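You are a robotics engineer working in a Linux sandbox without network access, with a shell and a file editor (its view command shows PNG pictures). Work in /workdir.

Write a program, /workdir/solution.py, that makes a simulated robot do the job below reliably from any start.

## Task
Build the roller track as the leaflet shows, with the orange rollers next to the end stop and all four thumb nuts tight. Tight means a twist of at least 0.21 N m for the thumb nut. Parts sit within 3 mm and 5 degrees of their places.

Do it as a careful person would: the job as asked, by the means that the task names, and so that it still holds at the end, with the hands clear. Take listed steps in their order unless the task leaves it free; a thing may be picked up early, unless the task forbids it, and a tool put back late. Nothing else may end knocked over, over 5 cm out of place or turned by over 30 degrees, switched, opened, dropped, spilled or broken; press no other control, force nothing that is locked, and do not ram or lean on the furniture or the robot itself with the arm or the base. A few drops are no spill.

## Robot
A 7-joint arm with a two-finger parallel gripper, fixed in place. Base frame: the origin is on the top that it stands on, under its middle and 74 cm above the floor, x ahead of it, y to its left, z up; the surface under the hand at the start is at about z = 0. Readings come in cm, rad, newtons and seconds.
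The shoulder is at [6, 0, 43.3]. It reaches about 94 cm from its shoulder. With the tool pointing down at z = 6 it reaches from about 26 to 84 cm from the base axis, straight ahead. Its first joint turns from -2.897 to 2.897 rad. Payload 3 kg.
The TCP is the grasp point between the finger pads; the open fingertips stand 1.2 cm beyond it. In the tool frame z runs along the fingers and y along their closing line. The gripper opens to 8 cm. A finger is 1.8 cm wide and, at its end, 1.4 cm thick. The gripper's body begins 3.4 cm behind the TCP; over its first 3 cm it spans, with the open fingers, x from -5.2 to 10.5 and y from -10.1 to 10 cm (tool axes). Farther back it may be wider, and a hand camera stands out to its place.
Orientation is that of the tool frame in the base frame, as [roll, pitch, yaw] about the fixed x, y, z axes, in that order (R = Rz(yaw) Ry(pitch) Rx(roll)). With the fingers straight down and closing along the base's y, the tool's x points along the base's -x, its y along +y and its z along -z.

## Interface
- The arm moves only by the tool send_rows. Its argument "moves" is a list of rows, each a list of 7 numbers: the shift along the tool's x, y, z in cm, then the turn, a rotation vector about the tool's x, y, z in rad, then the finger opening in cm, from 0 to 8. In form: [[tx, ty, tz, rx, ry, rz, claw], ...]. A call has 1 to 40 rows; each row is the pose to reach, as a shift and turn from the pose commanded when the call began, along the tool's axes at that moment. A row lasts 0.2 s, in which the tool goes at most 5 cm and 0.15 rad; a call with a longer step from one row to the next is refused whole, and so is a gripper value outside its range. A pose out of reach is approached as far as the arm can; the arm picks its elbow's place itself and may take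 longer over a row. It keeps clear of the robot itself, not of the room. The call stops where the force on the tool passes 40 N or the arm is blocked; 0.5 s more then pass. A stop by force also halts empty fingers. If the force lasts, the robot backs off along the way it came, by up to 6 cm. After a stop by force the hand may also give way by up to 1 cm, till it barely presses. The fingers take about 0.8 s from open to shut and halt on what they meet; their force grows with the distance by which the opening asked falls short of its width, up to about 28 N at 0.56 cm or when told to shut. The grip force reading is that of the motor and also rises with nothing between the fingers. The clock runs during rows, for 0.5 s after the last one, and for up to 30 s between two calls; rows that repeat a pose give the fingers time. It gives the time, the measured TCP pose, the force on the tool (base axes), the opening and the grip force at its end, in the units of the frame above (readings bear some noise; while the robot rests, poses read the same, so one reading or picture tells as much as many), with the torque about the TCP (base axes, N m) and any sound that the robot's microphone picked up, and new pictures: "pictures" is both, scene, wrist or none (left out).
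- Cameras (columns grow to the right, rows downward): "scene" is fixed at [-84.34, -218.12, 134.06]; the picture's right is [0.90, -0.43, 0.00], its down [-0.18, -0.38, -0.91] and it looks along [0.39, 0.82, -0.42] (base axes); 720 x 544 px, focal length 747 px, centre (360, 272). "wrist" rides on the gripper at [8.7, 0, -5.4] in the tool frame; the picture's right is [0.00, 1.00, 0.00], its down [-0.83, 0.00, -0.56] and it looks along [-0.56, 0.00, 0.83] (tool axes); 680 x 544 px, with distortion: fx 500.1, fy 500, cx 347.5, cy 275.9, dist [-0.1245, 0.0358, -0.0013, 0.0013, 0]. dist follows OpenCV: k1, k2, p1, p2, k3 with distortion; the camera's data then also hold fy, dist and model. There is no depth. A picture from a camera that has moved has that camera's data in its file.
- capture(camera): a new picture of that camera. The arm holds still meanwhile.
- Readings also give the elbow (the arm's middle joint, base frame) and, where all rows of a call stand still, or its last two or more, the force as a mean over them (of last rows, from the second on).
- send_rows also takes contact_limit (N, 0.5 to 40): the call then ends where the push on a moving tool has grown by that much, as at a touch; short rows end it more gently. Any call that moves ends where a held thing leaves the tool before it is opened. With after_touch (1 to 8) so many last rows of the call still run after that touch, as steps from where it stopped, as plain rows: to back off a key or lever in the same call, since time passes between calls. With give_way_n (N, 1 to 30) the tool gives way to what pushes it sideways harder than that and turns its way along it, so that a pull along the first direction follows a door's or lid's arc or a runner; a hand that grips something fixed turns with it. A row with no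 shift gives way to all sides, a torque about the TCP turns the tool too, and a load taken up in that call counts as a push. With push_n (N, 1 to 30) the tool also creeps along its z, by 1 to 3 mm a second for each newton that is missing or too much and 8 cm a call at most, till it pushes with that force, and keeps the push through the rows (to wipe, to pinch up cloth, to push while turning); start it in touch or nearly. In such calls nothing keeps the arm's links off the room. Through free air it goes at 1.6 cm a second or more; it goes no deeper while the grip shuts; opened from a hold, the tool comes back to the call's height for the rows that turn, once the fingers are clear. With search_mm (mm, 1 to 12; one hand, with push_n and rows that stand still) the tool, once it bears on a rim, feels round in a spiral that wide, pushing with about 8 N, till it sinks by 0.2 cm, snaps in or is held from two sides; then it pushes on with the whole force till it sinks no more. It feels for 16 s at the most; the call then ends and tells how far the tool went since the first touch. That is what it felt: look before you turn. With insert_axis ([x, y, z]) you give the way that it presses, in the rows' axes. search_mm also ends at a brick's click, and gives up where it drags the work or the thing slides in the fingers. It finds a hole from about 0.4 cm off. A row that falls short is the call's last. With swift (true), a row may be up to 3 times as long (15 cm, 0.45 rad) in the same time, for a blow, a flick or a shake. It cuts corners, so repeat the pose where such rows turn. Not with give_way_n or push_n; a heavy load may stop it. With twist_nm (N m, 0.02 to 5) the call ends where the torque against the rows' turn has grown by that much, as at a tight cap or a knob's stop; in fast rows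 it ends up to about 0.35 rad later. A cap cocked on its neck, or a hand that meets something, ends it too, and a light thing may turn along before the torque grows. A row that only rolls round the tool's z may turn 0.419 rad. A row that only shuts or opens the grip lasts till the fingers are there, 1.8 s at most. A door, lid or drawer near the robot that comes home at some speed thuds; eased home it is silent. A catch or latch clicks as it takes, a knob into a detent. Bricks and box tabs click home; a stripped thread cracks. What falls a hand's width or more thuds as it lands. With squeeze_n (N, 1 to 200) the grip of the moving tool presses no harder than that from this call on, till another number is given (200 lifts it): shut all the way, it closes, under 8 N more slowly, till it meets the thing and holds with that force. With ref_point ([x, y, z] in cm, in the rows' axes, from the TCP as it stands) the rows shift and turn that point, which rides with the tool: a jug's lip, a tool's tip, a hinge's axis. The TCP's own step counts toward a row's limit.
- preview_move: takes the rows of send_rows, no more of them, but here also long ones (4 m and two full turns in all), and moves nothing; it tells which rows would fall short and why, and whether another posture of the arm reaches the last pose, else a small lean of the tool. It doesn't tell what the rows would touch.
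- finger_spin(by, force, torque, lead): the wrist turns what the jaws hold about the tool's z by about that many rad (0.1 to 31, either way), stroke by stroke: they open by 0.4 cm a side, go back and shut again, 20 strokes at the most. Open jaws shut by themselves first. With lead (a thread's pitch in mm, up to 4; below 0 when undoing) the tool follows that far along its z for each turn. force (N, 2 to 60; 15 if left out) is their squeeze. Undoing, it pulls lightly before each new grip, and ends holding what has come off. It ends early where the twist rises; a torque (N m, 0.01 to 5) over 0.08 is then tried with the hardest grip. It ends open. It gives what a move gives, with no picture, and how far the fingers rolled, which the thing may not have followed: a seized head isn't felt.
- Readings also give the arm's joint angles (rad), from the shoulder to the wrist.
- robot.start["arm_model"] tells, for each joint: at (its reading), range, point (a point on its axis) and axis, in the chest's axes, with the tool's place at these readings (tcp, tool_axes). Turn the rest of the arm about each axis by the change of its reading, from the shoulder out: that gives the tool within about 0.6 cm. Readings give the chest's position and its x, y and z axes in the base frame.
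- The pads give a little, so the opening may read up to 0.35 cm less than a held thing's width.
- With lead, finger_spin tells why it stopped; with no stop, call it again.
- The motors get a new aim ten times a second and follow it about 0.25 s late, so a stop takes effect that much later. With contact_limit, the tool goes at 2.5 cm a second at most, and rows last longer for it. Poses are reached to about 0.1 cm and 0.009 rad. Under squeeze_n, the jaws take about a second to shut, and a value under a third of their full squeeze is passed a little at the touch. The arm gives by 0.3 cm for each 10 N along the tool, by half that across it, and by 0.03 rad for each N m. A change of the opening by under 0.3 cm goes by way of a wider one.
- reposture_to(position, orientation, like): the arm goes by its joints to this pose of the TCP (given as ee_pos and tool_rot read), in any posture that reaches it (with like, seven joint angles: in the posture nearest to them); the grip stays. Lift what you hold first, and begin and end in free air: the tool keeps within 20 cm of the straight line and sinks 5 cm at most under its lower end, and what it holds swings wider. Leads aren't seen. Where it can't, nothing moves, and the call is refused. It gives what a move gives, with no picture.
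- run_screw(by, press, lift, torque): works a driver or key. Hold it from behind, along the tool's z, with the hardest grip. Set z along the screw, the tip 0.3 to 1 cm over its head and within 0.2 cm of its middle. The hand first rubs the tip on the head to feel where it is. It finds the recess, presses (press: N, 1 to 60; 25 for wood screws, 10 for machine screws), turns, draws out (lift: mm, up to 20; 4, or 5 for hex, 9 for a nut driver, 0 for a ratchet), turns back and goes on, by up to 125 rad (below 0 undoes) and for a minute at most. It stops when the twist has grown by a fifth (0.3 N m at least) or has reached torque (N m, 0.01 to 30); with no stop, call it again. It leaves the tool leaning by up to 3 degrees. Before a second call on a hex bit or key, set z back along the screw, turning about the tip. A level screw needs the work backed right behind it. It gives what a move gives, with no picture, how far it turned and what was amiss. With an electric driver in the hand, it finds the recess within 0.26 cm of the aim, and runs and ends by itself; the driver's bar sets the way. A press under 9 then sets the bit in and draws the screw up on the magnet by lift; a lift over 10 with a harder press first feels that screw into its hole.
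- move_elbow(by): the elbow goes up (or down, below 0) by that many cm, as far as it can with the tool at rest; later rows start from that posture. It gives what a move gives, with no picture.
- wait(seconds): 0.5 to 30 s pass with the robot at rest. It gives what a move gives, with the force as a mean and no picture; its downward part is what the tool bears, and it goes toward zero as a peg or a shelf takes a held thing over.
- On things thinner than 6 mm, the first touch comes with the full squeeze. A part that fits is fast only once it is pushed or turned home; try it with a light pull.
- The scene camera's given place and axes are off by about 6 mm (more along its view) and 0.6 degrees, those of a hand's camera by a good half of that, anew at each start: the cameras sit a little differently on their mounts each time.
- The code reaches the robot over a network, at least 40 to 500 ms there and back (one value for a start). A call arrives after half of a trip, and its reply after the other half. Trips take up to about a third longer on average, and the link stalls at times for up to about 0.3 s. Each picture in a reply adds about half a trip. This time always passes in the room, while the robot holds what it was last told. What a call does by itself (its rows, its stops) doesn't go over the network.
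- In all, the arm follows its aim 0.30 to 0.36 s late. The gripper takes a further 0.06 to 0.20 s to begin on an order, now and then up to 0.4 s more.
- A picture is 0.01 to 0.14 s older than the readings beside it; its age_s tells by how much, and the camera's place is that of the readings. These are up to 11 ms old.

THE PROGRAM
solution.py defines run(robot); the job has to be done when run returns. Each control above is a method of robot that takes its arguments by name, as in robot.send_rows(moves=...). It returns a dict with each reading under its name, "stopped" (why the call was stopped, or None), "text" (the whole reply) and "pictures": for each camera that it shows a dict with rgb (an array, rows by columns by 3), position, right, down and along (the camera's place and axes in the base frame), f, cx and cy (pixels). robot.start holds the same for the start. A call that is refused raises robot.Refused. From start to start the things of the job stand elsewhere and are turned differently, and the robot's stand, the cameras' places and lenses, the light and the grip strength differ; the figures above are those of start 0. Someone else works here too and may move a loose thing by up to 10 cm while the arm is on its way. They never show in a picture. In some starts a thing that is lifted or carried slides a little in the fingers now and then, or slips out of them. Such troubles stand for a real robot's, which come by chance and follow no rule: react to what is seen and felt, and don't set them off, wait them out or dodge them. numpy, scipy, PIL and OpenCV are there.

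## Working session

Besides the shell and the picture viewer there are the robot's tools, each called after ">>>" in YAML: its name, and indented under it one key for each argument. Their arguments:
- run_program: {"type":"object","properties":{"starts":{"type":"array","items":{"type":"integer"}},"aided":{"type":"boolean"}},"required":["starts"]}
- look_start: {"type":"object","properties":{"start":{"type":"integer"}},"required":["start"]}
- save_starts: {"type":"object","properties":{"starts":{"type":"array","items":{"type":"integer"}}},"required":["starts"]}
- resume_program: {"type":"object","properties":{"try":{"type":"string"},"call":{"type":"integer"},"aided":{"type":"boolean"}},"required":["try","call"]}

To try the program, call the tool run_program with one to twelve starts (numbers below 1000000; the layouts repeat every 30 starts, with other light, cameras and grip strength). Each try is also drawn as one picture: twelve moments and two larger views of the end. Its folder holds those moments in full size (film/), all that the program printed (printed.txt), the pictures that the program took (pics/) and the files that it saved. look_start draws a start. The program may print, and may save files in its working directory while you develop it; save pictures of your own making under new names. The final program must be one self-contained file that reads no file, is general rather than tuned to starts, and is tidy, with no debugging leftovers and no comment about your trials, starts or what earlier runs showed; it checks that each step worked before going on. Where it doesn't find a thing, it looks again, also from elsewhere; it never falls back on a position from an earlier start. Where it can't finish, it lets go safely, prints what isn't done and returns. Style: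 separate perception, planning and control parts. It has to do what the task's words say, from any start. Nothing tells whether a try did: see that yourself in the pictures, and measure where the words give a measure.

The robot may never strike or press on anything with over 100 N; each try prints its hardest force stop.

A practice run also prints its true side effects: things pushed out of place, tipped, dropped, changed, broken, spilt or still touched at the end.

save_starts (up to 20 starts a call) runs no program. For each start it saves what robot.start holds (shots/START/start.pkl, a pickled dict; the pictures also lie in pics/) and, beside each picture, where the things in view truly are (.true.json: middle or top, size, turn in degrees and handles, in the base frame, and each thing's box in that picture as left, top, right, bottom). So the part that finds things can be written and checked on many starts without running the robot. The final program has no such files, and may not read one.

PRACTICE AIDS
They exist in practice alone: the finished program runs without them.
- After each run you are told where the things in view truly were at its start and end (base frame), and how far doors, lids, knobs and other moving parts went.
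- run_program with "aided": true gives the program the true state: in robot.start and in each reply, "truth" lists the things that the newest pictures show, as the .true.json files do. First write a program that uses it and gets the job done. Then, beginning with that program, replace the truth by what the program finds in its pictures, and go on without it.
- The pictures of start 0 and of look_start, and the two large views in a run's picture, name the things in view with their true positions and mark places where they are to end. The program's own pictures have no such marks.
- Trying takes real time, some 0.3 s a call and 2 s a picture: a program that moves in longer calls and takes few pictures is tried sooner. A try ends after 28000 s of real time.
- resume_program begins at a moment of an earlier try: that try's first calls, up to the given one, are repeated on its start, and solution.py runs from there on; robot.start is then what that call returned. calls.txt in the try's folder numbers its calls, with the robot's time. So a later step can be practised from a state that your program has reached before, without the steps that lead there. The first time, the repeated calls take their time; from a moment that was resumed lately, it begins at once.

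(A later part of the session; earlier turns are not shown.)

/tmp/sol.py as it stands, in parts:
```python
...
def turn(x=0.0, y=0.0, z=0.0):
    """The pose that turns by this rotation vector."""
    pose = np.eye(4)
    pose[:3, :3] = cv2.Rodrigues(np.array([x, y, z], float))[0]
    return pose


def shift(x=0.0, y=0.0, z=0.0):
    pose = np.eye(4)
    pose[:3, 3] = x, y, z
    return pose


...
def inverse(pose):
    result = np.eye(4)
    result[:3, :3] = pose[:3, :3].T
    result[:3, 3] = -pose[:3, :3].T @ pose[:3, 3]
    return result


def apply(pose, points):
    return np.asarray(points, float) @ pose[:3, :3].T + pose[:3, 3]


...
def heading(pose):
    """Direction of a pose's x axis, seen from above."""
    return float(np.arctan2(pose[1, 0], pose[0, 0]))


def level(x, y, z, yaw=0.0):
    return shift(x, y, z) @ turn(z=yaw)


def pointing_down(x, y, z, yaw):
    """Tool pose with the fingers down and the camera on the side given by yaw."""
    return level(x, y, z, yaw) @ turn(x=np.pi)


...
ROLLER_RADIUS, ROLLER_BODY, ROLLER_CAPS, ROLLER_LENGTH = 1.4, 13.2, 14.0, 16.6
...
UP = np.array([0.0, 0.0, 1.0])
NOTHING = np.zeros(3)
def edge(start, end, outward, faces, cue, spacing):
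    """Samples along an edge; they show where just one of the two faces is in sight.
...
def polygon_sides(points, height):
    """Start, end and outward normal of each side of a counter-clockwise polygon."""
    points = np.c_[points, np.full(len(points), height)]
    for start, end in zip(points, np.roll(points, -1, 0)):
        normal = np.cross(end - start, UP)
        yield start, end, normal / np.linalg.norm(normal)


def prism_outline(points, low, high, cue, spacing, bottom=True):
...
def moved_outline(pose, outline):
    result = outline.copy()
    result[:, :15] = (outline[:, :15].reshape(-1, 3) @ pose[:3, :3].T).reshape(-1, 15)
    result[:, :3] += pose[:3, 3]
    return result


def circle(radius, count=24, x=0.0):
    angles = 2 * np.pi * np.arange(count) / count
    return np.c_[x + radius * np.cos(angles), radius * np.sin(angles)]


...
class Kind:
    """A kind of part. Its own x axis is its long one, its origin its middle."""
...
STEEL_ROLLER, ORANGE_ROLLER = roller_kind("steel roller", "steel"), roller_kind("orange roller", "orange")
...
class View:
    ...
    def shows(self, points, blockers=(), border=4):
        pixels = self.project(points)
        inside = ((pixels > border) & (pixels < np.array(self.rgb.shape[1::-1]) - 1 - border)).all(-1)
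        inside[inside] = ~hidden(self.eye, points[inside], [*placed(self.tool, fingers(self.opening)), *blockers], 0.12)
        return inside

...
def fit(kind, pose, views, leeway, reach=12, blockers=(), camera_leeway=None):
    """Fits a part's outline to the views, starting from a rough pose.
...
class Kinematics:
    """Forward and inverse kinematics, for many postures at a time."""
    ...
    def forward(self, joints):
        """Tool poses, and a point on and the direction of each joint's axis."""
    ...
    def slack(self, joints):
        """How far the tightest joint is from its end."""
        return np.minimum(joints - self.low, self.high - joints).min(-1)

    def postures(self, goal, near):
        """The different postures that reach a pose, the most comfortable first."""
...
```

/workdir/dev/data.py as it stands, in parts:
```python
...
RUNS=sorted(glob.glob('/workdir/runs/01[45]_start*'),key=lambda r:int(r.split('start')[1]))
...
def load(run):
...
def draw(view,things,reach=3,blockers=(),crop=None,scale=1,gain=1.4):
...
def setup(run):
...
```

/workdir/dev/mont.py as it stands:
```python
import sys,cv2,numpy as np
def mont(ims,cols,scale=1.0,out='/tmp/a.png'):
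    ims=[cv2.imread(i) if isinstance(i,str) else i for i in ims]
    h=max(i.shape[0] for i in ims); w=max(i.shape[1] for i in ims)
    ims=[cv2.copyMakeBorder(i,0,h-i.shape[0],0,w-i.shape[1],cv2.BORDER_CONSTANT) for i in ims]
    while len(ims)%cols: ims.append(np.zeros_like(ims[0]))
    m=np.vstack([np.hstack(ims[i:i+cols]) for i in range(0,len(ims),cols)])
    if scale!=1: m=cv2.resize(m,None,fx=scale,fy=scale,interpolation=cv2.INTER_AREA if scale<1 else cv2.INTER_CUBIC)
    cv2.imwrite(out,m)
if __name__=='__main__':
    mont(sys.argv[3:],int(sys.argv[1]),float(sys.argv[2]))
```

```bash
cd /workdir; cat src/30_kin.py dev/data.py dev/survey_run.py
```

```text
# =============================================================================
# Planning: the arm's postures
# =============================================================================

class Kinematics:
    """Forward and inverse kinematics, for many postures at a time."""

    def __init__(self, start):
        model = start["arm_model"]
        chest = shift(*start["chest position"])
        chest[:3, :3] = np.array(start["chest axes"]).T
        self.rest = np.array(model["at"])
        self.low, self.high = np.array(model["range"]).T
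        self.points = apply(chest, model["point"])
        axes = np.array(model["axis"]) @ chest[:3, :3].T
        self.axes = axes / np.linalg.norm(axes, axis=1, keepdims=True)
        self.crosses = np.array([np.cross(np.eye(3), axis) for axis in self.axes])
        tool = shift(*model["tcp"])
        tool[:3, :3] = Rotation.from_matrix(np.array(model["tool_axes"]).T).as_matrix()
        self.tool = chest @ tool
        self.base = np.eye(4)

    def forward(self, joints):
        """Tool poses, and a point on and the direction of each joint's axis."""
        angles = (joints - self.rest)[:, :, None, None]
        turns = np.eye(3) + np.sin(angles) * self.crosses + (1 - np.cos(angles)) * (self.crosses @ self.crosses)
        links = np.tile(np.eye(4), (len(joints), 7, 1, 1))
        links[:, :, :3, :3] = turns
        links[:, :, :3, 3] = self.points - np.einsum("njab,jb->nja", turns, self.points)
        links[:, 0] = self.base @ links[:, 0]
        for joint in range(1, 7):
            links[:, joint] = links[:, joint - 1] @ links[:, joint]
        points = np.einsum("njab,jb->nja", links[:, :, :3, :3], self.points) + links[:, :, :3, 3]
        return links[:, 6] @ self.tool, points, np.einsum("njab,jb->nja", links[:, :, :3, :3], self.axes)

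    def solve(self, goals, joints, rounds=12, tidy=False):
        """Joint angles for the goals, found from those given, and which of them arrive."""
        lever = 30.0
        for count in range(rounds, -1, -1):
            tools, points, axes = self.forward(joints)
            rotations = Rotation.from_matrix(goals[:, :3, :3] @ tools[:, :3, :3].transpose(0, 2, 1))
            errors = np.hstack([(goals[:, :3, 3] - tools[:, :3, 3]) / lever, rotations.as_rotvec()])
            arrived = np.abs(errors).max(1) < 1e-3
            if count == 0 or (arrived.all() and not tidy):
                return joints, arrived
            jacobians = np.concatenate([np.cross(axes, tools[:, None, :3, 3] - points) / lever, axes], 2)
            inverses = jacobians @ np.linalg.inv(jacobians.transpose(0, 2, 1) @ jacobians + 1e-4 * np.eye(6))
            steps = np.einsum("nja,na->nj", inverses, errors)
            if tidy and count > 5:
                wish = self._comfort_step(joints)
                steps += wish - np.einsum("nja,nka,nk->nj", inverses, jacobians, wish)
            steps /= np.maximum(1.0, np.abs(steps).max(1, keepdims=True) / 0.4)
            joints = np.clip(joints + steps, self.low, self.high)

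    def _comfort_step(self, joints):
        """Leads away from the joints' ends and keeps the elbow upright."""
        wish = np.clip(self.low + 0.45 - joints, 0, None) - np.clip(joints - self.high + 0.45, 0, None)
        wish[:, 2] -= 0.3 * joints[:, 2]
        return wish

    def slack(self, joints):
        """How far the tightest joint is from its end."""
        return np.minimum(joints - self.low, self.high - joints).min(-1)

    def postures(self, goal, near):
        """The different postures that reach a pose, the most comfortable first."""
        x, y, _ = apply(inverse(self.base), goal[:3, 3]) - self.points[0]
        seeds = [[np.arctan2(y, x), 0.5, 0.0, 2.2, wrist, 0.5, roll]
                 for wrist in (0.0, -2.3, 2.3) for roll in (-2.8, -0.8, 1.2)]
        joints, arrived = self.solve(np.tile(goal, (len(seeds) + 1, 1, 1)), np.vstack([near, seeds]), 30, True)
        found = []
        for posture in sorted(joints[arrived & (self.slack(joints) > 0.08)], key=lambda q: self.effort(q, near)):
            if all(np.abs(posture - other).max() > 0.4 for other in found):
                found.append(posture)
        return found

    def effort(self, joints, near):
        return (0.15 * np.abs(joints - near).max() + 0.4 * abs(joints[2]) + 0.1 * abs(joints[4])
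                + 4 * max(0.0, 0.35 - self.slack(joints)))

    def follow(self, joints, path):
        """The postures along a path of tool poses, or None if the arm cannot keep to it."""
        result = []
        for goal in path:
            found, arrived = self.solve(goal[None], joints[None])
            if not arrived[0] or self.slack(found[0]) < 0.04 or np.abs(found[0] - joints).max() > 0.35:
                return None
            joints = found[0]
            result.append(joints)
        return np.array(result)

import sys,pickle,glob,os,time
import numpy as np
np.set_printoptions(precision=2,suppress=True,linewidth=170)
src=''.join(open(f).read() for f in sorted(glob.glob('/workdir/src/*.py')))
open('/tmp/sol.py','w').write(src); sys.path.insert(0,'/tmp'); sys.path.insert(0,'/workdir/dev')
from sol import *
from mont import mont
RUNS=sorted(glob.glob('/workdir/runs/01[45]_start*'),key=lambda r:int(r.split('start')[1]))
def pose_of(o):
    P=shift(*o['ee_pos']); P[:3,:3]=Rotation.from_euler('xyz',o['tool_rot']).as_matrix(); return P
def load(run):
    D=pickle.load(open(run+'/log.pkl','rb')); cal=Calibration()
    V={l['name']:View(l['pic'],pose_of(l['o']),8.0,cal) for l in D['log']}
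    T={}
    for l in D['log']:
        for t in l['truth']: T[(t['name'],tuple(np.round(np.array(t['centre'])/2)))]=t
    U=[]
    for t in T.values():
        if not any(u['name']==t['name'] and np.linalg.norm(np.array(u['centre'])-t['centre'])<0.5 for u in U): U.append(t)
    return V,cal,D['F'],U,D['start']
def draw(view,things,reach=3,blockers=(),crop=None,scale=1,gain=1.4):
    im=np.clip(view.rgb[:,:,::-1]*gain,0,255).astype(np.uint8); im=cv2.resize(im,None,fx=scale,fy=scale,interpolation=cv2.INTER_CUBIC)
    for t in things:
        P,n,px,f=view.edges(t.kind.outline,t.pose,reach,blockers)
        if not len(P): continue
        P=P[:,:3]
        uv=view.project(apply(t.pose,P)); e=np.abs(((px-uv)*n).sum(1))
        for u,ok,ee in zip(uv,f,e): cv2.circle(im,tuple(np.round((u+.5)*scale-.5).astype(int)),1,(0,255,0) if ok and ee<1.8 else (0,0,255),-1)
    if crop: x,y,w,h=[int(c*scale) for c in crop]; im=im[y:y+h,x:x+w]
    return im
def setup(run):
    V,cal,F,U,st=load(run)
    cal.base=inverse(spot_frame([V['first']]))
    hi=[V[k] for k in('mid','right','left','leaf')]
    cal.base=inverse(fit(FRAME,np.eye(4),hi,(1,1,0,0,0,.03),14).pose)@cal.base
    allv=hi+[v for k,v in V.items() if k.startswith('cal')]
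    sup=calibrate(allv)
    B=cal.base@shift(*cal.tool_offset)
    for t in U: t['p']=apply(B,t['centre']); t['a']=np.radians(t['yaw'])+heading(B)
    return V,cal,U,st,allv
def compare(things,U,name):
    out=[]
    for t in things:
        c=[u for u in U if name in u['name']]; u=min(c,key=lambda u:np.linalg.norm(u['p']-t.place)); d=t.place-u['p']
        out.append('%.2f:'%t.support+('(%.2f %.2f %.2f)'%tuple(d) if np.linalg.norm(d)<1.2 else 'X(%.0f %.0f %.0f)'%tuple(t.place)))
    return '%s[%d] '%(name,len([u for u in U if name in u['name']]))+' '.join(out)

def wire(view,im,solids,col=(255,0,255)):
    for sd in solids:
        c=corners(sd)
        for i in range(8):
            for k in (1,2,4):
                if not i&k:
                    p=view.project(np.linspace(c[i],c[i|k],20)); p=p[(np.abs(p)<1500).all(1)]
                    if len(p)>1: cv2.polylines(im,[np.round(p).astype(np.int32)],False,col,1)
    return im
import pickle
def pose_of(o):
    P=shift(*o['ee_pos']); P[:3,:3]=Rotation.from_euler('xyz',o['tool_rot']).as_matrix(); return P
def run(robot):
    K=Kinematics(robot.start); S={'o':robot.start}; log=[]
    p=robot.start['pictures']['wrist']; cam=shift(*p['position']); cam[:3,:3]=np.array([p['right'],p['down'],p['along']]).T
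    mount=inverse(pose_of(robot.start))@cam
    def line(G,gap=8.0,stride=4.0,tag=None):
        T=pose_of(S['o']); rows=[[*map(float,step_between(T,P)),gap] for P in straight_path(T,G,stride,0.12)]
        S['o']=o=robot.send_rows(moves=rows+rows[-1:])
        if tag: print(tag,np.round(step_between(G,pose_of(o)),2).tolist(),np.round(o['joint angles'],2).tolist(),o['stopped'],'reach' in o['text'],o['t'])
    def jump(G,pick=0,tag=None,f=None):
        qs=K.postures(G,np.array(S['o']['joint angles']))
        if f: qs=[q for q in qs if f(q)]
        if not qs: print('no posture',np.round(G[:3,3])); return False
        q=qs[pick]
        try: S['o']=o=robot.reposture_to(position=G[:3,3].tolist(),orientation=Rotation.from_matrix(G[:3,:3]).as_euler('xyz').tolist(),like=q.tolist())
        except robot.Refused as e: print('refused',np.round(G[:3,3]),np.round(q,2),str(e)[:200]); return False
        d=np.abs(q-o['joint angles']).max()
        if tag or d>0.5 or o['stopped']: print(tag,'jump',np.round(G[:3,3]).tolist(),np.round(q,2).tolist(),'dq %.2f'%d,o['stopped'],o['t'])
        return True
    def shot(name):
        r=robot.capture(camera='wrist'); log.append(dict(name=name,pic=r['pictures']['wrist'],o={k:v for k,v in S['o'].items() if k not in('pictures','truth','arm_model')},truth=r.get('truth')))
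        return r.get('truth')
    def view(target,dist,yaw,pitch):
        R=pointing_down(0,0,0,yaw)@turn(y=pitch); C=R@mount
        return shift(*(np.array(target)-C[:3,2]*dist-C[:3,3]))@R
    line(raised(pose_of(S['o']),12))
    jump(view((38,0,0),60,np.pi,0.598)); tr=shot('first')
    tr=tr['things'] if isinstance(tr,dict) else tr
    rs=[t for t in tr if 'roller' in t['name']]
    yaw=np.radians(rs[0]['yaw']+90); yaw=(yaw+np.pi/2)%np.pi-np.pi/2; yaw=round(yaw/(np.pi/4))*np.pi/4
    ys=np.array([apply(turn(z=-yaw),t['centre'])[1] for t in rs])
    offs=np.array([27.65,31.9,36.45,40.7,45.25,-28.75,-33.25,-37.55,-41.95])
    yf=min([-10.55,-0.55,4.45,14.45,24.45],key=lambda y:np.abs(ys[:,None]-y-offs).min(1).sum())
    F=turn(z=yaw)@shift(39.95,yf,0)
    V=lambda *a:F@view(*a)
    for name,G in [('mid',V((-5,0,0),46,np.pi,0.598)),('right',V((-6,-30,0),46,np.pi,0.598)),
                   ('leaf',V((14,0,8),42,np.pi,0.2)),('left',V((-6,33,0),46,np.pi,0.598))]:
        if jump(G): shot(name)
    G=V((-20,42,0),46,np.pi,0.598)
    if yf>10: G=V((-20,44,0),46,np.pi*1.5,0.25)
    if jump(G): shot('nuts')
    e=-1 if yf>0 else 1
    jump(F@pointing_down(0,17.5*e,30,np.pi))
    for y in (0.5,1,1.5,2) :
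        if jump(F@pointing_down(0,17.5*e,14,y*np.pi)): shot('cal%g'%y)
    jump(F@pointing_down(0,17.5*e,22,np.pi))
    for y in (1,1+0.5*e):
        if jump(F@pointing_down(0,-17.5*e,14,y*np.pi)): shot('calb%g'%y)
    for y,n in ((36,'rackA'),(-35,'rackB')):
        jump(F@pointing_down(0,0,24,np.pi))
        if jump(V((0,y,2.4),26,np.pi,0.598)): shot(n)
        if jump(F@pointing_down(0.55,27.65 if y>0 else -28.75,12,np.pi)): shot(n+'h')
    if jump(F@pointing_down(-14.45,-34.05,17,np.pi*1.5)): shot('stoph')
    pickle.dump(dict(F=F,log=log,start={k:v for k,v in robot.start.items() if k!='truth'}),open('log.pkl','wb'))
    if TEST:
        jump(F@pointing_down(0,-30,25,np.pi)); jump(F@pointing_down(0,-42,12,np.pi),tag='a')
        for y in (-18,0,18,45,0,-42,18): line(F@pointing_down(0,y,12,np.pi),tag='l%d'%y)
        jump(F@pointing_down(0,0,28,np.pi))
        if jump(pointing_down(28,0,19,np.pi/2),tag='flip',f=lambda q:abs(q[4])>1.5):
            for x,z in ((28,14),(25,11),(27,8),(28,18)): line(pointing_down(x,0,z+3,np.pi/2),tag='f%d'%z)
TEST=False
```

View /workdir/start0/pics/000_scene.png

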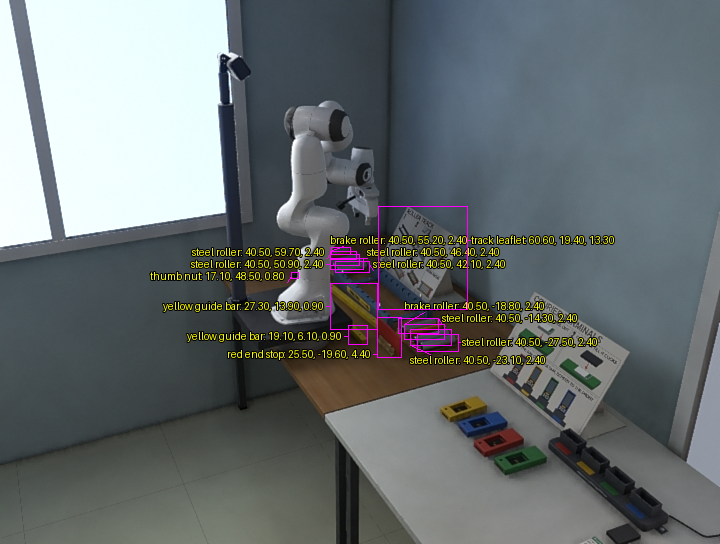

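```bash
cd /workdir; ls runs | tail -30; cat dev/mont.py; python -c "
import sys; sys.path.insert(0,'dev')
from data import *
V,cal,U,st,allv=setup(RUNS[0])
print(V.keys())
mont([draw(V[k],[]) for k in ('first','mid','right','left','leaf','rackA')])
for u in U: print(u['name'],u['p'],round(u['a'],2),u.get('size'))
"
```

```text
003_start3
004_start3
005_start3
006_start13
007_start3
008_start3
009_start3
010_start3
011_start33
011_start63
011_start93
012_start63
013_start123
013_start153
013_start33
013_start93
014_start1
014_start12
014_start4
015_start13
015_start16
015_start17
015_start18
015_start19
015_start20
015_start23
015_start27
015_start3
015_start9
import sys,cv2,numpy as np
def mont(ims,cols,scale=1.0,out='/tmp/a.png'):
    ims=[cv2.imread(i) if isinstance(i,str) else i for i in ims]
    h=max(i.shape[0] for i in ims); w=max(i.shape[1] for i in ims)
    ims=[cv2.copyMakeBorder(i,0,h-i.shape[0],0,w-i.shape[1],cv2.BORDER_CONSTANT) for i in ims]
    while len(ims)%cols: ims.append(np.zeros_like(ims[0]))
    m=np.vstack([np.hstack(ims[i:i+cols]) for i in range(0,len(ims),cols)])
    if scale!=1: m=cv2.resize(m,None,fx=scale,fy=scale,interpolation=cv2.INTER_AREA if scale<1 else cv2.INTER_CUBIC)
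    cv2.imwrite(out,m)
if __name__=='__main__':
    mont(sys.argv[3:],int(sys.argv[1]),float(sys.argv[2]))
dict_keys(['first', 'mid', 'right', 'leaf', 'left', 'nuts', 'near', 'cal0.5', 'cal1', 'cal1.5', 'cal2', 'calb1', 'calb0.5', 'rackA', 'rackAh', 'rackB', 'rackBh', 'stoph'])Traceback (most recent call last):
  File "<string>", line 6, in <module>
    mont([draw(V[k],[]) for k in ('first','mid','right','left','leaf','rackA')])
    ~~~~^^^^^^^^^^^^^^^^^^^^^^^^^^^^^^^^^^^^^^^^^^^^^^^^^^^^^^^^^^^^^^^^^^^^^^^^
TypeError: mont() missing 1 required positional argument: 'cols'
```

```bash
cd /workdir; python -c "
import sys; sys.path.insert(0,'dev')
from data import *
V,cal,U,st,allv=setup(RUNS[0])
mont([draw(V[k],[]) for k in ('first','mid','right','left','leaf','rackA')],3,0.9)
for u in U: print(u['name'],u['p'],round(u['a'],2),u.get('size'))
"
```

```text
steel roller [ 0.53 45.24  2.22] -1.57 [2.8, 16.6, 2.8]
steel roller [ 0.52 36.44  2.22] -1.57 [2.8, 16.6, 2.8]
steel roller [ 0.52 31.94  2.22] -1.57 [2.8, 16.6, 2.8]
steel roller [ 0.51 27.64  2.22] -1.57 [2.8, 16.6, 2.8]
steel roller [  0.47 -28.76   2.22] -1.57 [2.8, 16.6, 2.8]
steel roller [  0.46 -37.56   2.22] -1.57 [2.8, 16.6, 2.8]
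steel roller [  0.46 -41.96   2.22] -1.57 [2.8, 16.6, 2.8]
brake roller [ 0.53 40.74  2.22] -1.57 [2.8, 16.6, 2.8]
brake roller [  0.46 -33.26   2.22] -1.57 [2.8, 16.6, 2.8]
red end stop [-14.54 -34.04   4.22] -0.0 [0.6, 16.6, 7.5]
yellow guide bar [-23.21  -4.84   0.72] -1.71 [40.0, 2.2, 1.8]
yellow guide bar [-12.31   1.15   0.72] -1.59 [40.0, 2.2, 1.8]
thumb nut [-17.07  48.36   0.62] -2.65 [2.8, 2.8, 1.6]
thumb nut [-15.17  41.56   0.62] 0.45 [2.8, 2.8, 1.6]
thumb nut [-11.88  35.95   0.62] 0.96 [2.8, 2.8, 1.6]
thumb nut [-17.99  23.16   0.62] -1.03 [2.8, 2.8, 1.6]
```

View /tmp/a.png

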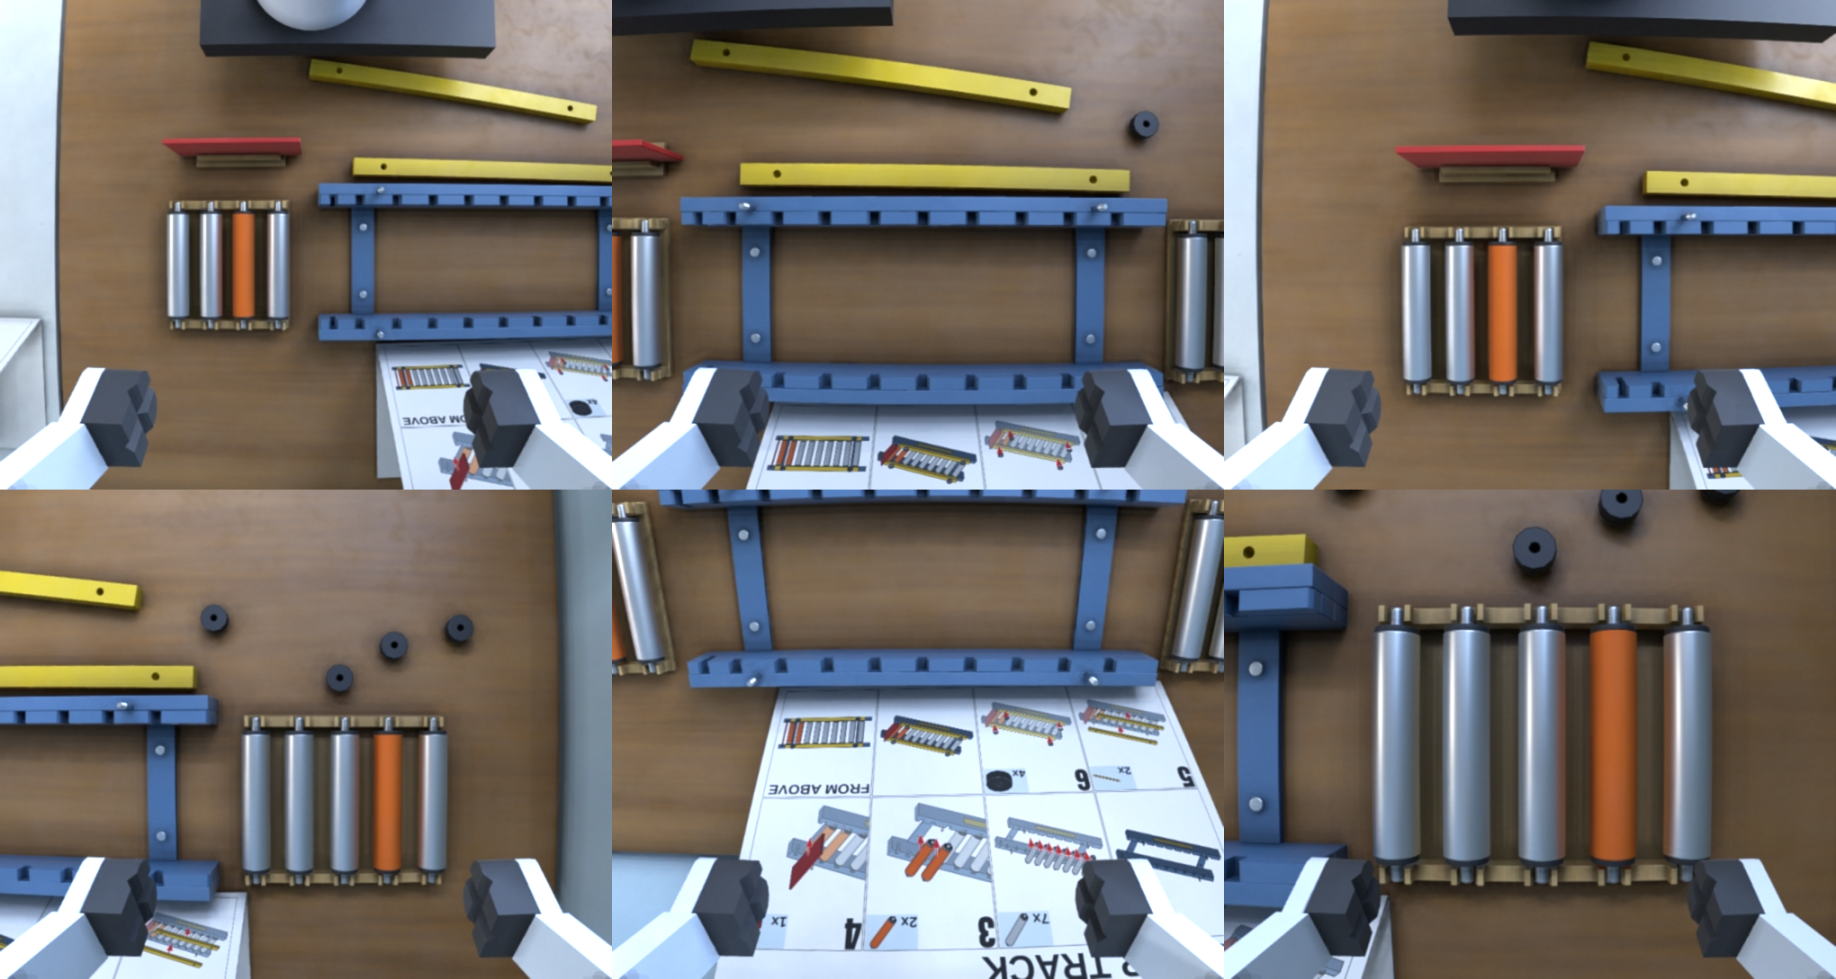

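```bash
cd /workdir; cat > /tmp/t1.py <<'E'
import sys; sys.path.insert(0,'dev')
from data import *
import sol
def rk(name,cue,body=True,caps=True,capr=1.36,axle=False):
    cap = prism_outline(circle(capr, 36), ROLLER_BODY / 2, ROLLER_CAPS / 2, "black", 0.2, bottom=False)
    seam = [row for start, end, normal in polygon_sides(circle(ROLLER_RADIUS, 36), ROLLER_BODY / 2)
            for row in edge(start, end, -UP, (normal, NOTHING), "black", 0.25)]
    parts=[seam]+([cap] if caps else [])
    if body:
        sides=list(polygon_sides(circle(ROLLER_RADIUS,36),0.0)); rows=[]
        for (s,e,n),(_,_,b) in zip(sides,sides[-1:]+sides): rows+=edge(s,s+UP*6.3,n+b,(n,b),cue,0.5)
        parts.append(rows)
    outline = [moved_outline(turn(y=side * np.pi / 2), np.vstack(parts)) for side in (-1, 1)]
    return Kind(name,cue,np.vstack(outline),STEEL_ROLLER.solids,2.8)
S=[setup(r) for r in RUNS]
rng=np.random.default_rng(0)
for label,kw in [('body+caps',{}),('body+seam',dict(caps=False))]:
    K={'steel':rk('s','steel',**kw),'brake':rk('o','orange',**kw)}
    for vs in (['rackA','rackB'],['rackAh','rackBh'],['left','right']):
        E=[];sup=[]
        for V,cal,U,st,allv in S:
            for u in U:
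                if 'roller' not in u['name']: continue
                views=[V[k] for k in vs if k in V]
                P=level(*(u['p']+[rng.normal(0,.15),rng.normal(0,.15),0.15]),0)
                if not any(v.shows(apply(P,[[-7,0,0],[7,0,0]])).any() for v in views): continue
                t=fit(K[u['name'].split()[0]],P,views,(0.5,0.5,0.1,0,0.0,0.05),8)
                E.append([*(t.place-u['p']),heading(t.pose)]); sup.append(t.support)
        E=np.array(E); print(label,vs,len(E),'mean',E.mean(0),'std',E.std(0),'max',np.abs(E-E.mean(0)).max(0),'sup',np.percentile(sup,[0,5,50]))
E
python /tmp/t1.py
```

```text
body+caps ['rackA', 'rackB'] 117 mean [ 0.03 -0.02  0.07  0.  ] std [0.03 0.03 0.04 0.  ] max [0.08 0.11 0.09 0.01] sup [0.72 0.81 0.88]
body+caps ['rackAh', 'rackBh'] 104 mean [-0.04 -0.03  0.09  0.  ] std [0.07 0.08 0.05 0.01] max [0.27 0.35 0.23 0.06] sup [0.52 0.68 0.86]
body+caps ['left', 'right'] 117 mean [-0.   -0.03  0.13  0.  ] std [0.03 0.04 0.02 0.  ] max [0.09 0.11 0.03 0.01] sup [0.62 0.65 0.85]
body+seam ['rackA', 'rackB'] 117 mean [ 0.03 -0.01  0.08  0.  ] std [0.03 0.07 0.04 0.  ] max [0.08 0.65 0.08 0.02] sup [0.44 0.91 1.  ]
body+seam ['rackAh', 'rackBh'] 104 mean [-0.03 -0.01  0.1  -0.  ] std [0.06 0.07 0.04 0.  ] max [0.39 0.37 0.09 0.03] sup [0.53 0.78 0.98]
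body+seam ['left', 'right'] 117 mean [-0.01 -0.    0.13  0.  ] std [0.03 0.08 0.01 0.01] max [0.09 0.47 0.03 0.05] sup [0.6  0.75 1.  ]
```

```bash
cd /workdir; ls runs/013_start33 runs/013_start33/pics | head -20; ls shots/0 shots/0/pics; cat > dev/layouts.py <<'E'
import sys,json,glob,pickle; sys.path.insert(0,'/workdir/dev')
from data import *
def layout(k):
    T=[]
    def add(L):
        for t in L:
            if not any(u['name']==t['name'] and np.linalg.norm(np.array(u['centre'])-t['centre'])<0.5 for u in T): T.append(dict(t))
    for f in glob.glob(f'/workdir/shots/{k}/pics/*.true.json'):
        d=json.load(open(f)); add(d['things'] if isinstance(d,dict) else d)
    for r in RUNS:
        if int(r.split('start')[1])==k:
            for l in pickle.load(open(r+'/log.pkl','rb'))['log']: add(l['truth'])
    yaw=-np.pi/4 if k in (12,14,16,18,22) else 0.0
    rs=[t for t in T if 'roller' in t['name']]
    ys=np.array([apply(turn(z=-yaw),t['centre'])[1] for t in rs])
    offs=np.array([27.65,31.9,36.45,40.7,45.25,-28.75,-33.25,-37.55,-41.95])
    yf=min([-10.55,-0.55,4.45,14.45,24.45],key=lambda y:np.abs(ys[:,None]-y-offs).min(1).sum())
    B=inverse(turn(z=yaw)@shift(40,yf,0))
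    for t in T: t['p']=apply(B,t['centre']); t['a']=np.radians(t['yaw'])-yaw
    return B,yaw,yf,T
if __name__=='__main__':
    L={}
    for k in range(30):
        B,yaw,yf,T=L[k]=layout(k)
        f=lambda n,ang=False:' '.join('(%.1f,%.1f%s)'%(t['p'][0],t['p'][1],',%.0f'%((np.degrees(t['a'])%180)-90) if ang else '') for t in T if n in t['name'])
        print(k,'R' if yaw else '',yf,'B',f('bar',True),'N',f('nut'),'L',f('leaflet',True))
    pickle.dump(L,open('/workdir/dev/layouts.pkl','wb'))
E
python dev/layouts.py
```

```text
runs/013_start33:
calls.txt
film
film.png
log.pkl
pics
printed.txt
solution.py

runs/013_start33/pics:
000_scene.json
000_scene.png
000_wrist.json
000_wrist.png
034_wrist.json
034_wrist.png
038_wrist.json
038_wrist.png
shots/0:
pics
start.pkl

shots/0/pics:
000_scene.json
000_scene.png
000_scene.true.json
000_wrist.json
000_wrist.png
000_wrist.true.json
0  14.45 B (-20.9,-8.3,0) (-12.7,-0.5,5) N (-22.9,34.0) L (20.6,4.9,0)
1  24.45 B (-23.2,-4.8,-8) (-12.3,1.2,-1) N (-17.1,48.3) (-15.2,41.5) (-11.9,36.0) (-18.0,23.2) L 
2  24.45 B (-20.3,-4.8,4) (-12.3,-2.6,-2) N (-10.3,50.8) (-24.2,31.3) (-19.4,29.8) (-19.4,22.6) L 
3  -10.55 B (-22.8,-5.4,8) (-12.0,1.9,-1) N (-19.4,44.8) (-19.9,27.4) (-22.8,21.9) (-12.0,26.4) L 
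4  -0.55 B (-20.2,-12.8,-5) (-11.5,5.8,1) N (-3.9,52.0) (-12.8,40.4) (-2.5,21.2) (-22.8,22.2) L (19.9,-3.3,0)
5  14.45 B (-22.4,9.8,5) (-14.7,-0.6,3) N (-20.7,42.8) (-13.1,39.5) (-34.5,23.4) (-14.5,22.8) L 
6  4.45 B (-23.1,-3.1,-6) (-15.8,-2.4,-2) N (-18.7,47.4) (-17.0,26.4) (-12.0,22.6) L 
7  -10.55 B (-22.3,6.0,1) (-16.2,-3.6,3) N (-14.9,37.2) (-2.7,20.5) L (21.4,1.9,-2)
8  14.45 B (-22.4,-6.3,-7) (-11.9,1.7,-2) N (-12.6,43.2) (-12.8,32.7) L (22.4,1.8,1)
9  -0.55 B (-21.3,2.5,-9) (-13.8,-3.8,-1) N (5.8,11.2) (-23.3,42.9) (-26.0,36.1) (-12.2,25.9) L (20.1,1.8,1)
10  -10.55 B (-21.6,-4.3,6) (-14.4,-2.8,2) N (-13.0,47.3) (-23.2,37.4) (-22.1,29.4) (-4.2,11.6) L 
11  4.45 B (-20.2,5.2,3) (-13.0,-1.4,6) N (-31.0,25.7) L (21.6,0.0,1)
12 R 14.45 B (-23.5,-6.1,-3) (-17.4,-0.1,1) N (-26.1,44.6) (-11.6,37.9) (-13.4,28.8) (-12.3,16.5) L (21.1,-6.8,0)
13  14.45 B (-13.5,-2.8,7) (-22.4,4.2,-3) N (-12.5,46.5) (-4.8,19.8) (-14.7,24.4) (-22.3,29.1) L (20.9,2.2,-2)
14 R 24.45 B (-20.2,0.3,2) (-13.8,-3.7,-5) N (-23.8,34.3) (-12.6,31.4) (-11.6,23.3) (-20.7,26.5) L 
15  -0.55 B (-24.0,7.0,4) (-15.8,0.1,5) N (-12.5,38.8) (-12.8,29.9) L 
16 R 24.45 B (-24.2,0.9,12) (-12.4,2.6,3) N (-2.2,50.9) (-20.4,40.3) (-14.1,33.2) (-19.8,24.6) L 
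17  -0.55 B (-24.2,-4.0,-1) (-18.3,-2.8,-3) N (-17.2,54.5) (-17.3,37.4) (-19.6,27.4) (-11.6,30.2) L 
18 R 24.45 B (-23.9,1.1,-10) (-15.1,0.9,2) N (-12.8,44.8) (-20.1,34.7) (-11.6,34.0) (-15.7,24.3) L 
19  14.45 B (-22.4,-1.8,3) (-12.2,-1.8,1) N (-1.3,15.2) (-22.7,30.3) (-26.5,24.6) (-20.5,38.5) L (22.1,-0.4,0)
20  -0.55 B (-19.7,1.1,4) (-13.6,-4.2,3) N (-13.7,37.3) (5.0,10.2) (-14.6,46.3) (-18.9,34.4) L (21.2,-6.0,-2)
21  -0.55 B (-21.5,10.5,2) (-14.6,-3.7,4) N (-26.0,41.9) (-27.8,30.4) (-4.4,22.1) L (22.1,0.4,0)
22 R 24.45 B (-20.9,-4.9,6) (-11.4,-2.2,-1) N (-20.3,33.3) (-13.6,39.4) (-25.8,27.5) L 
23  24.45 B (-21.6,3.2,6) (-15.2,-1.6,-1) N (-15.4,53.3) (-13.8,41.6) (-23.8,31.6) (-14.4,22.4) L (21.4,2.2,5)
24  24.45 B (-22.4,0.6,1) (-12.1,-1.9,1) N (-22.3,41.6) (-19.7,32.5) (-5.0,22.7) L (22.8,-3.9,1)
25  14.45 B (-22.5,3.2,-4) (-15.6,-2.6,-1) N (-16.0,47.3) L (21.0,-2.8,-4)
26  4.45 B (-21.3,10.1,-3) (-15.0,-0.4,-4) N (-17.7,37.1) (-2.9,11.7) L (22.9,-0.0,0)
27  14.45 B (-22.5,6.2,1) (-15.4,-3.3,3) N (-32.2,43.2) (-31.5,24.3) (-3.4,10.8) (-11.6,41.3) L (19.8,-2.3,0)
28  -0.55 B (-22.8,-0.9,-10) (-11.6,6.6,2) N (-16.3,37.0) (4.7,21.9) L (21.4,8.7,2)
29  -0.55 B (-21.1,7.3,2) (-14.9,-2.8,-2) N (-11.7,26.4) (-3.8,10.0) L (21.2,-5.8,2)
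```

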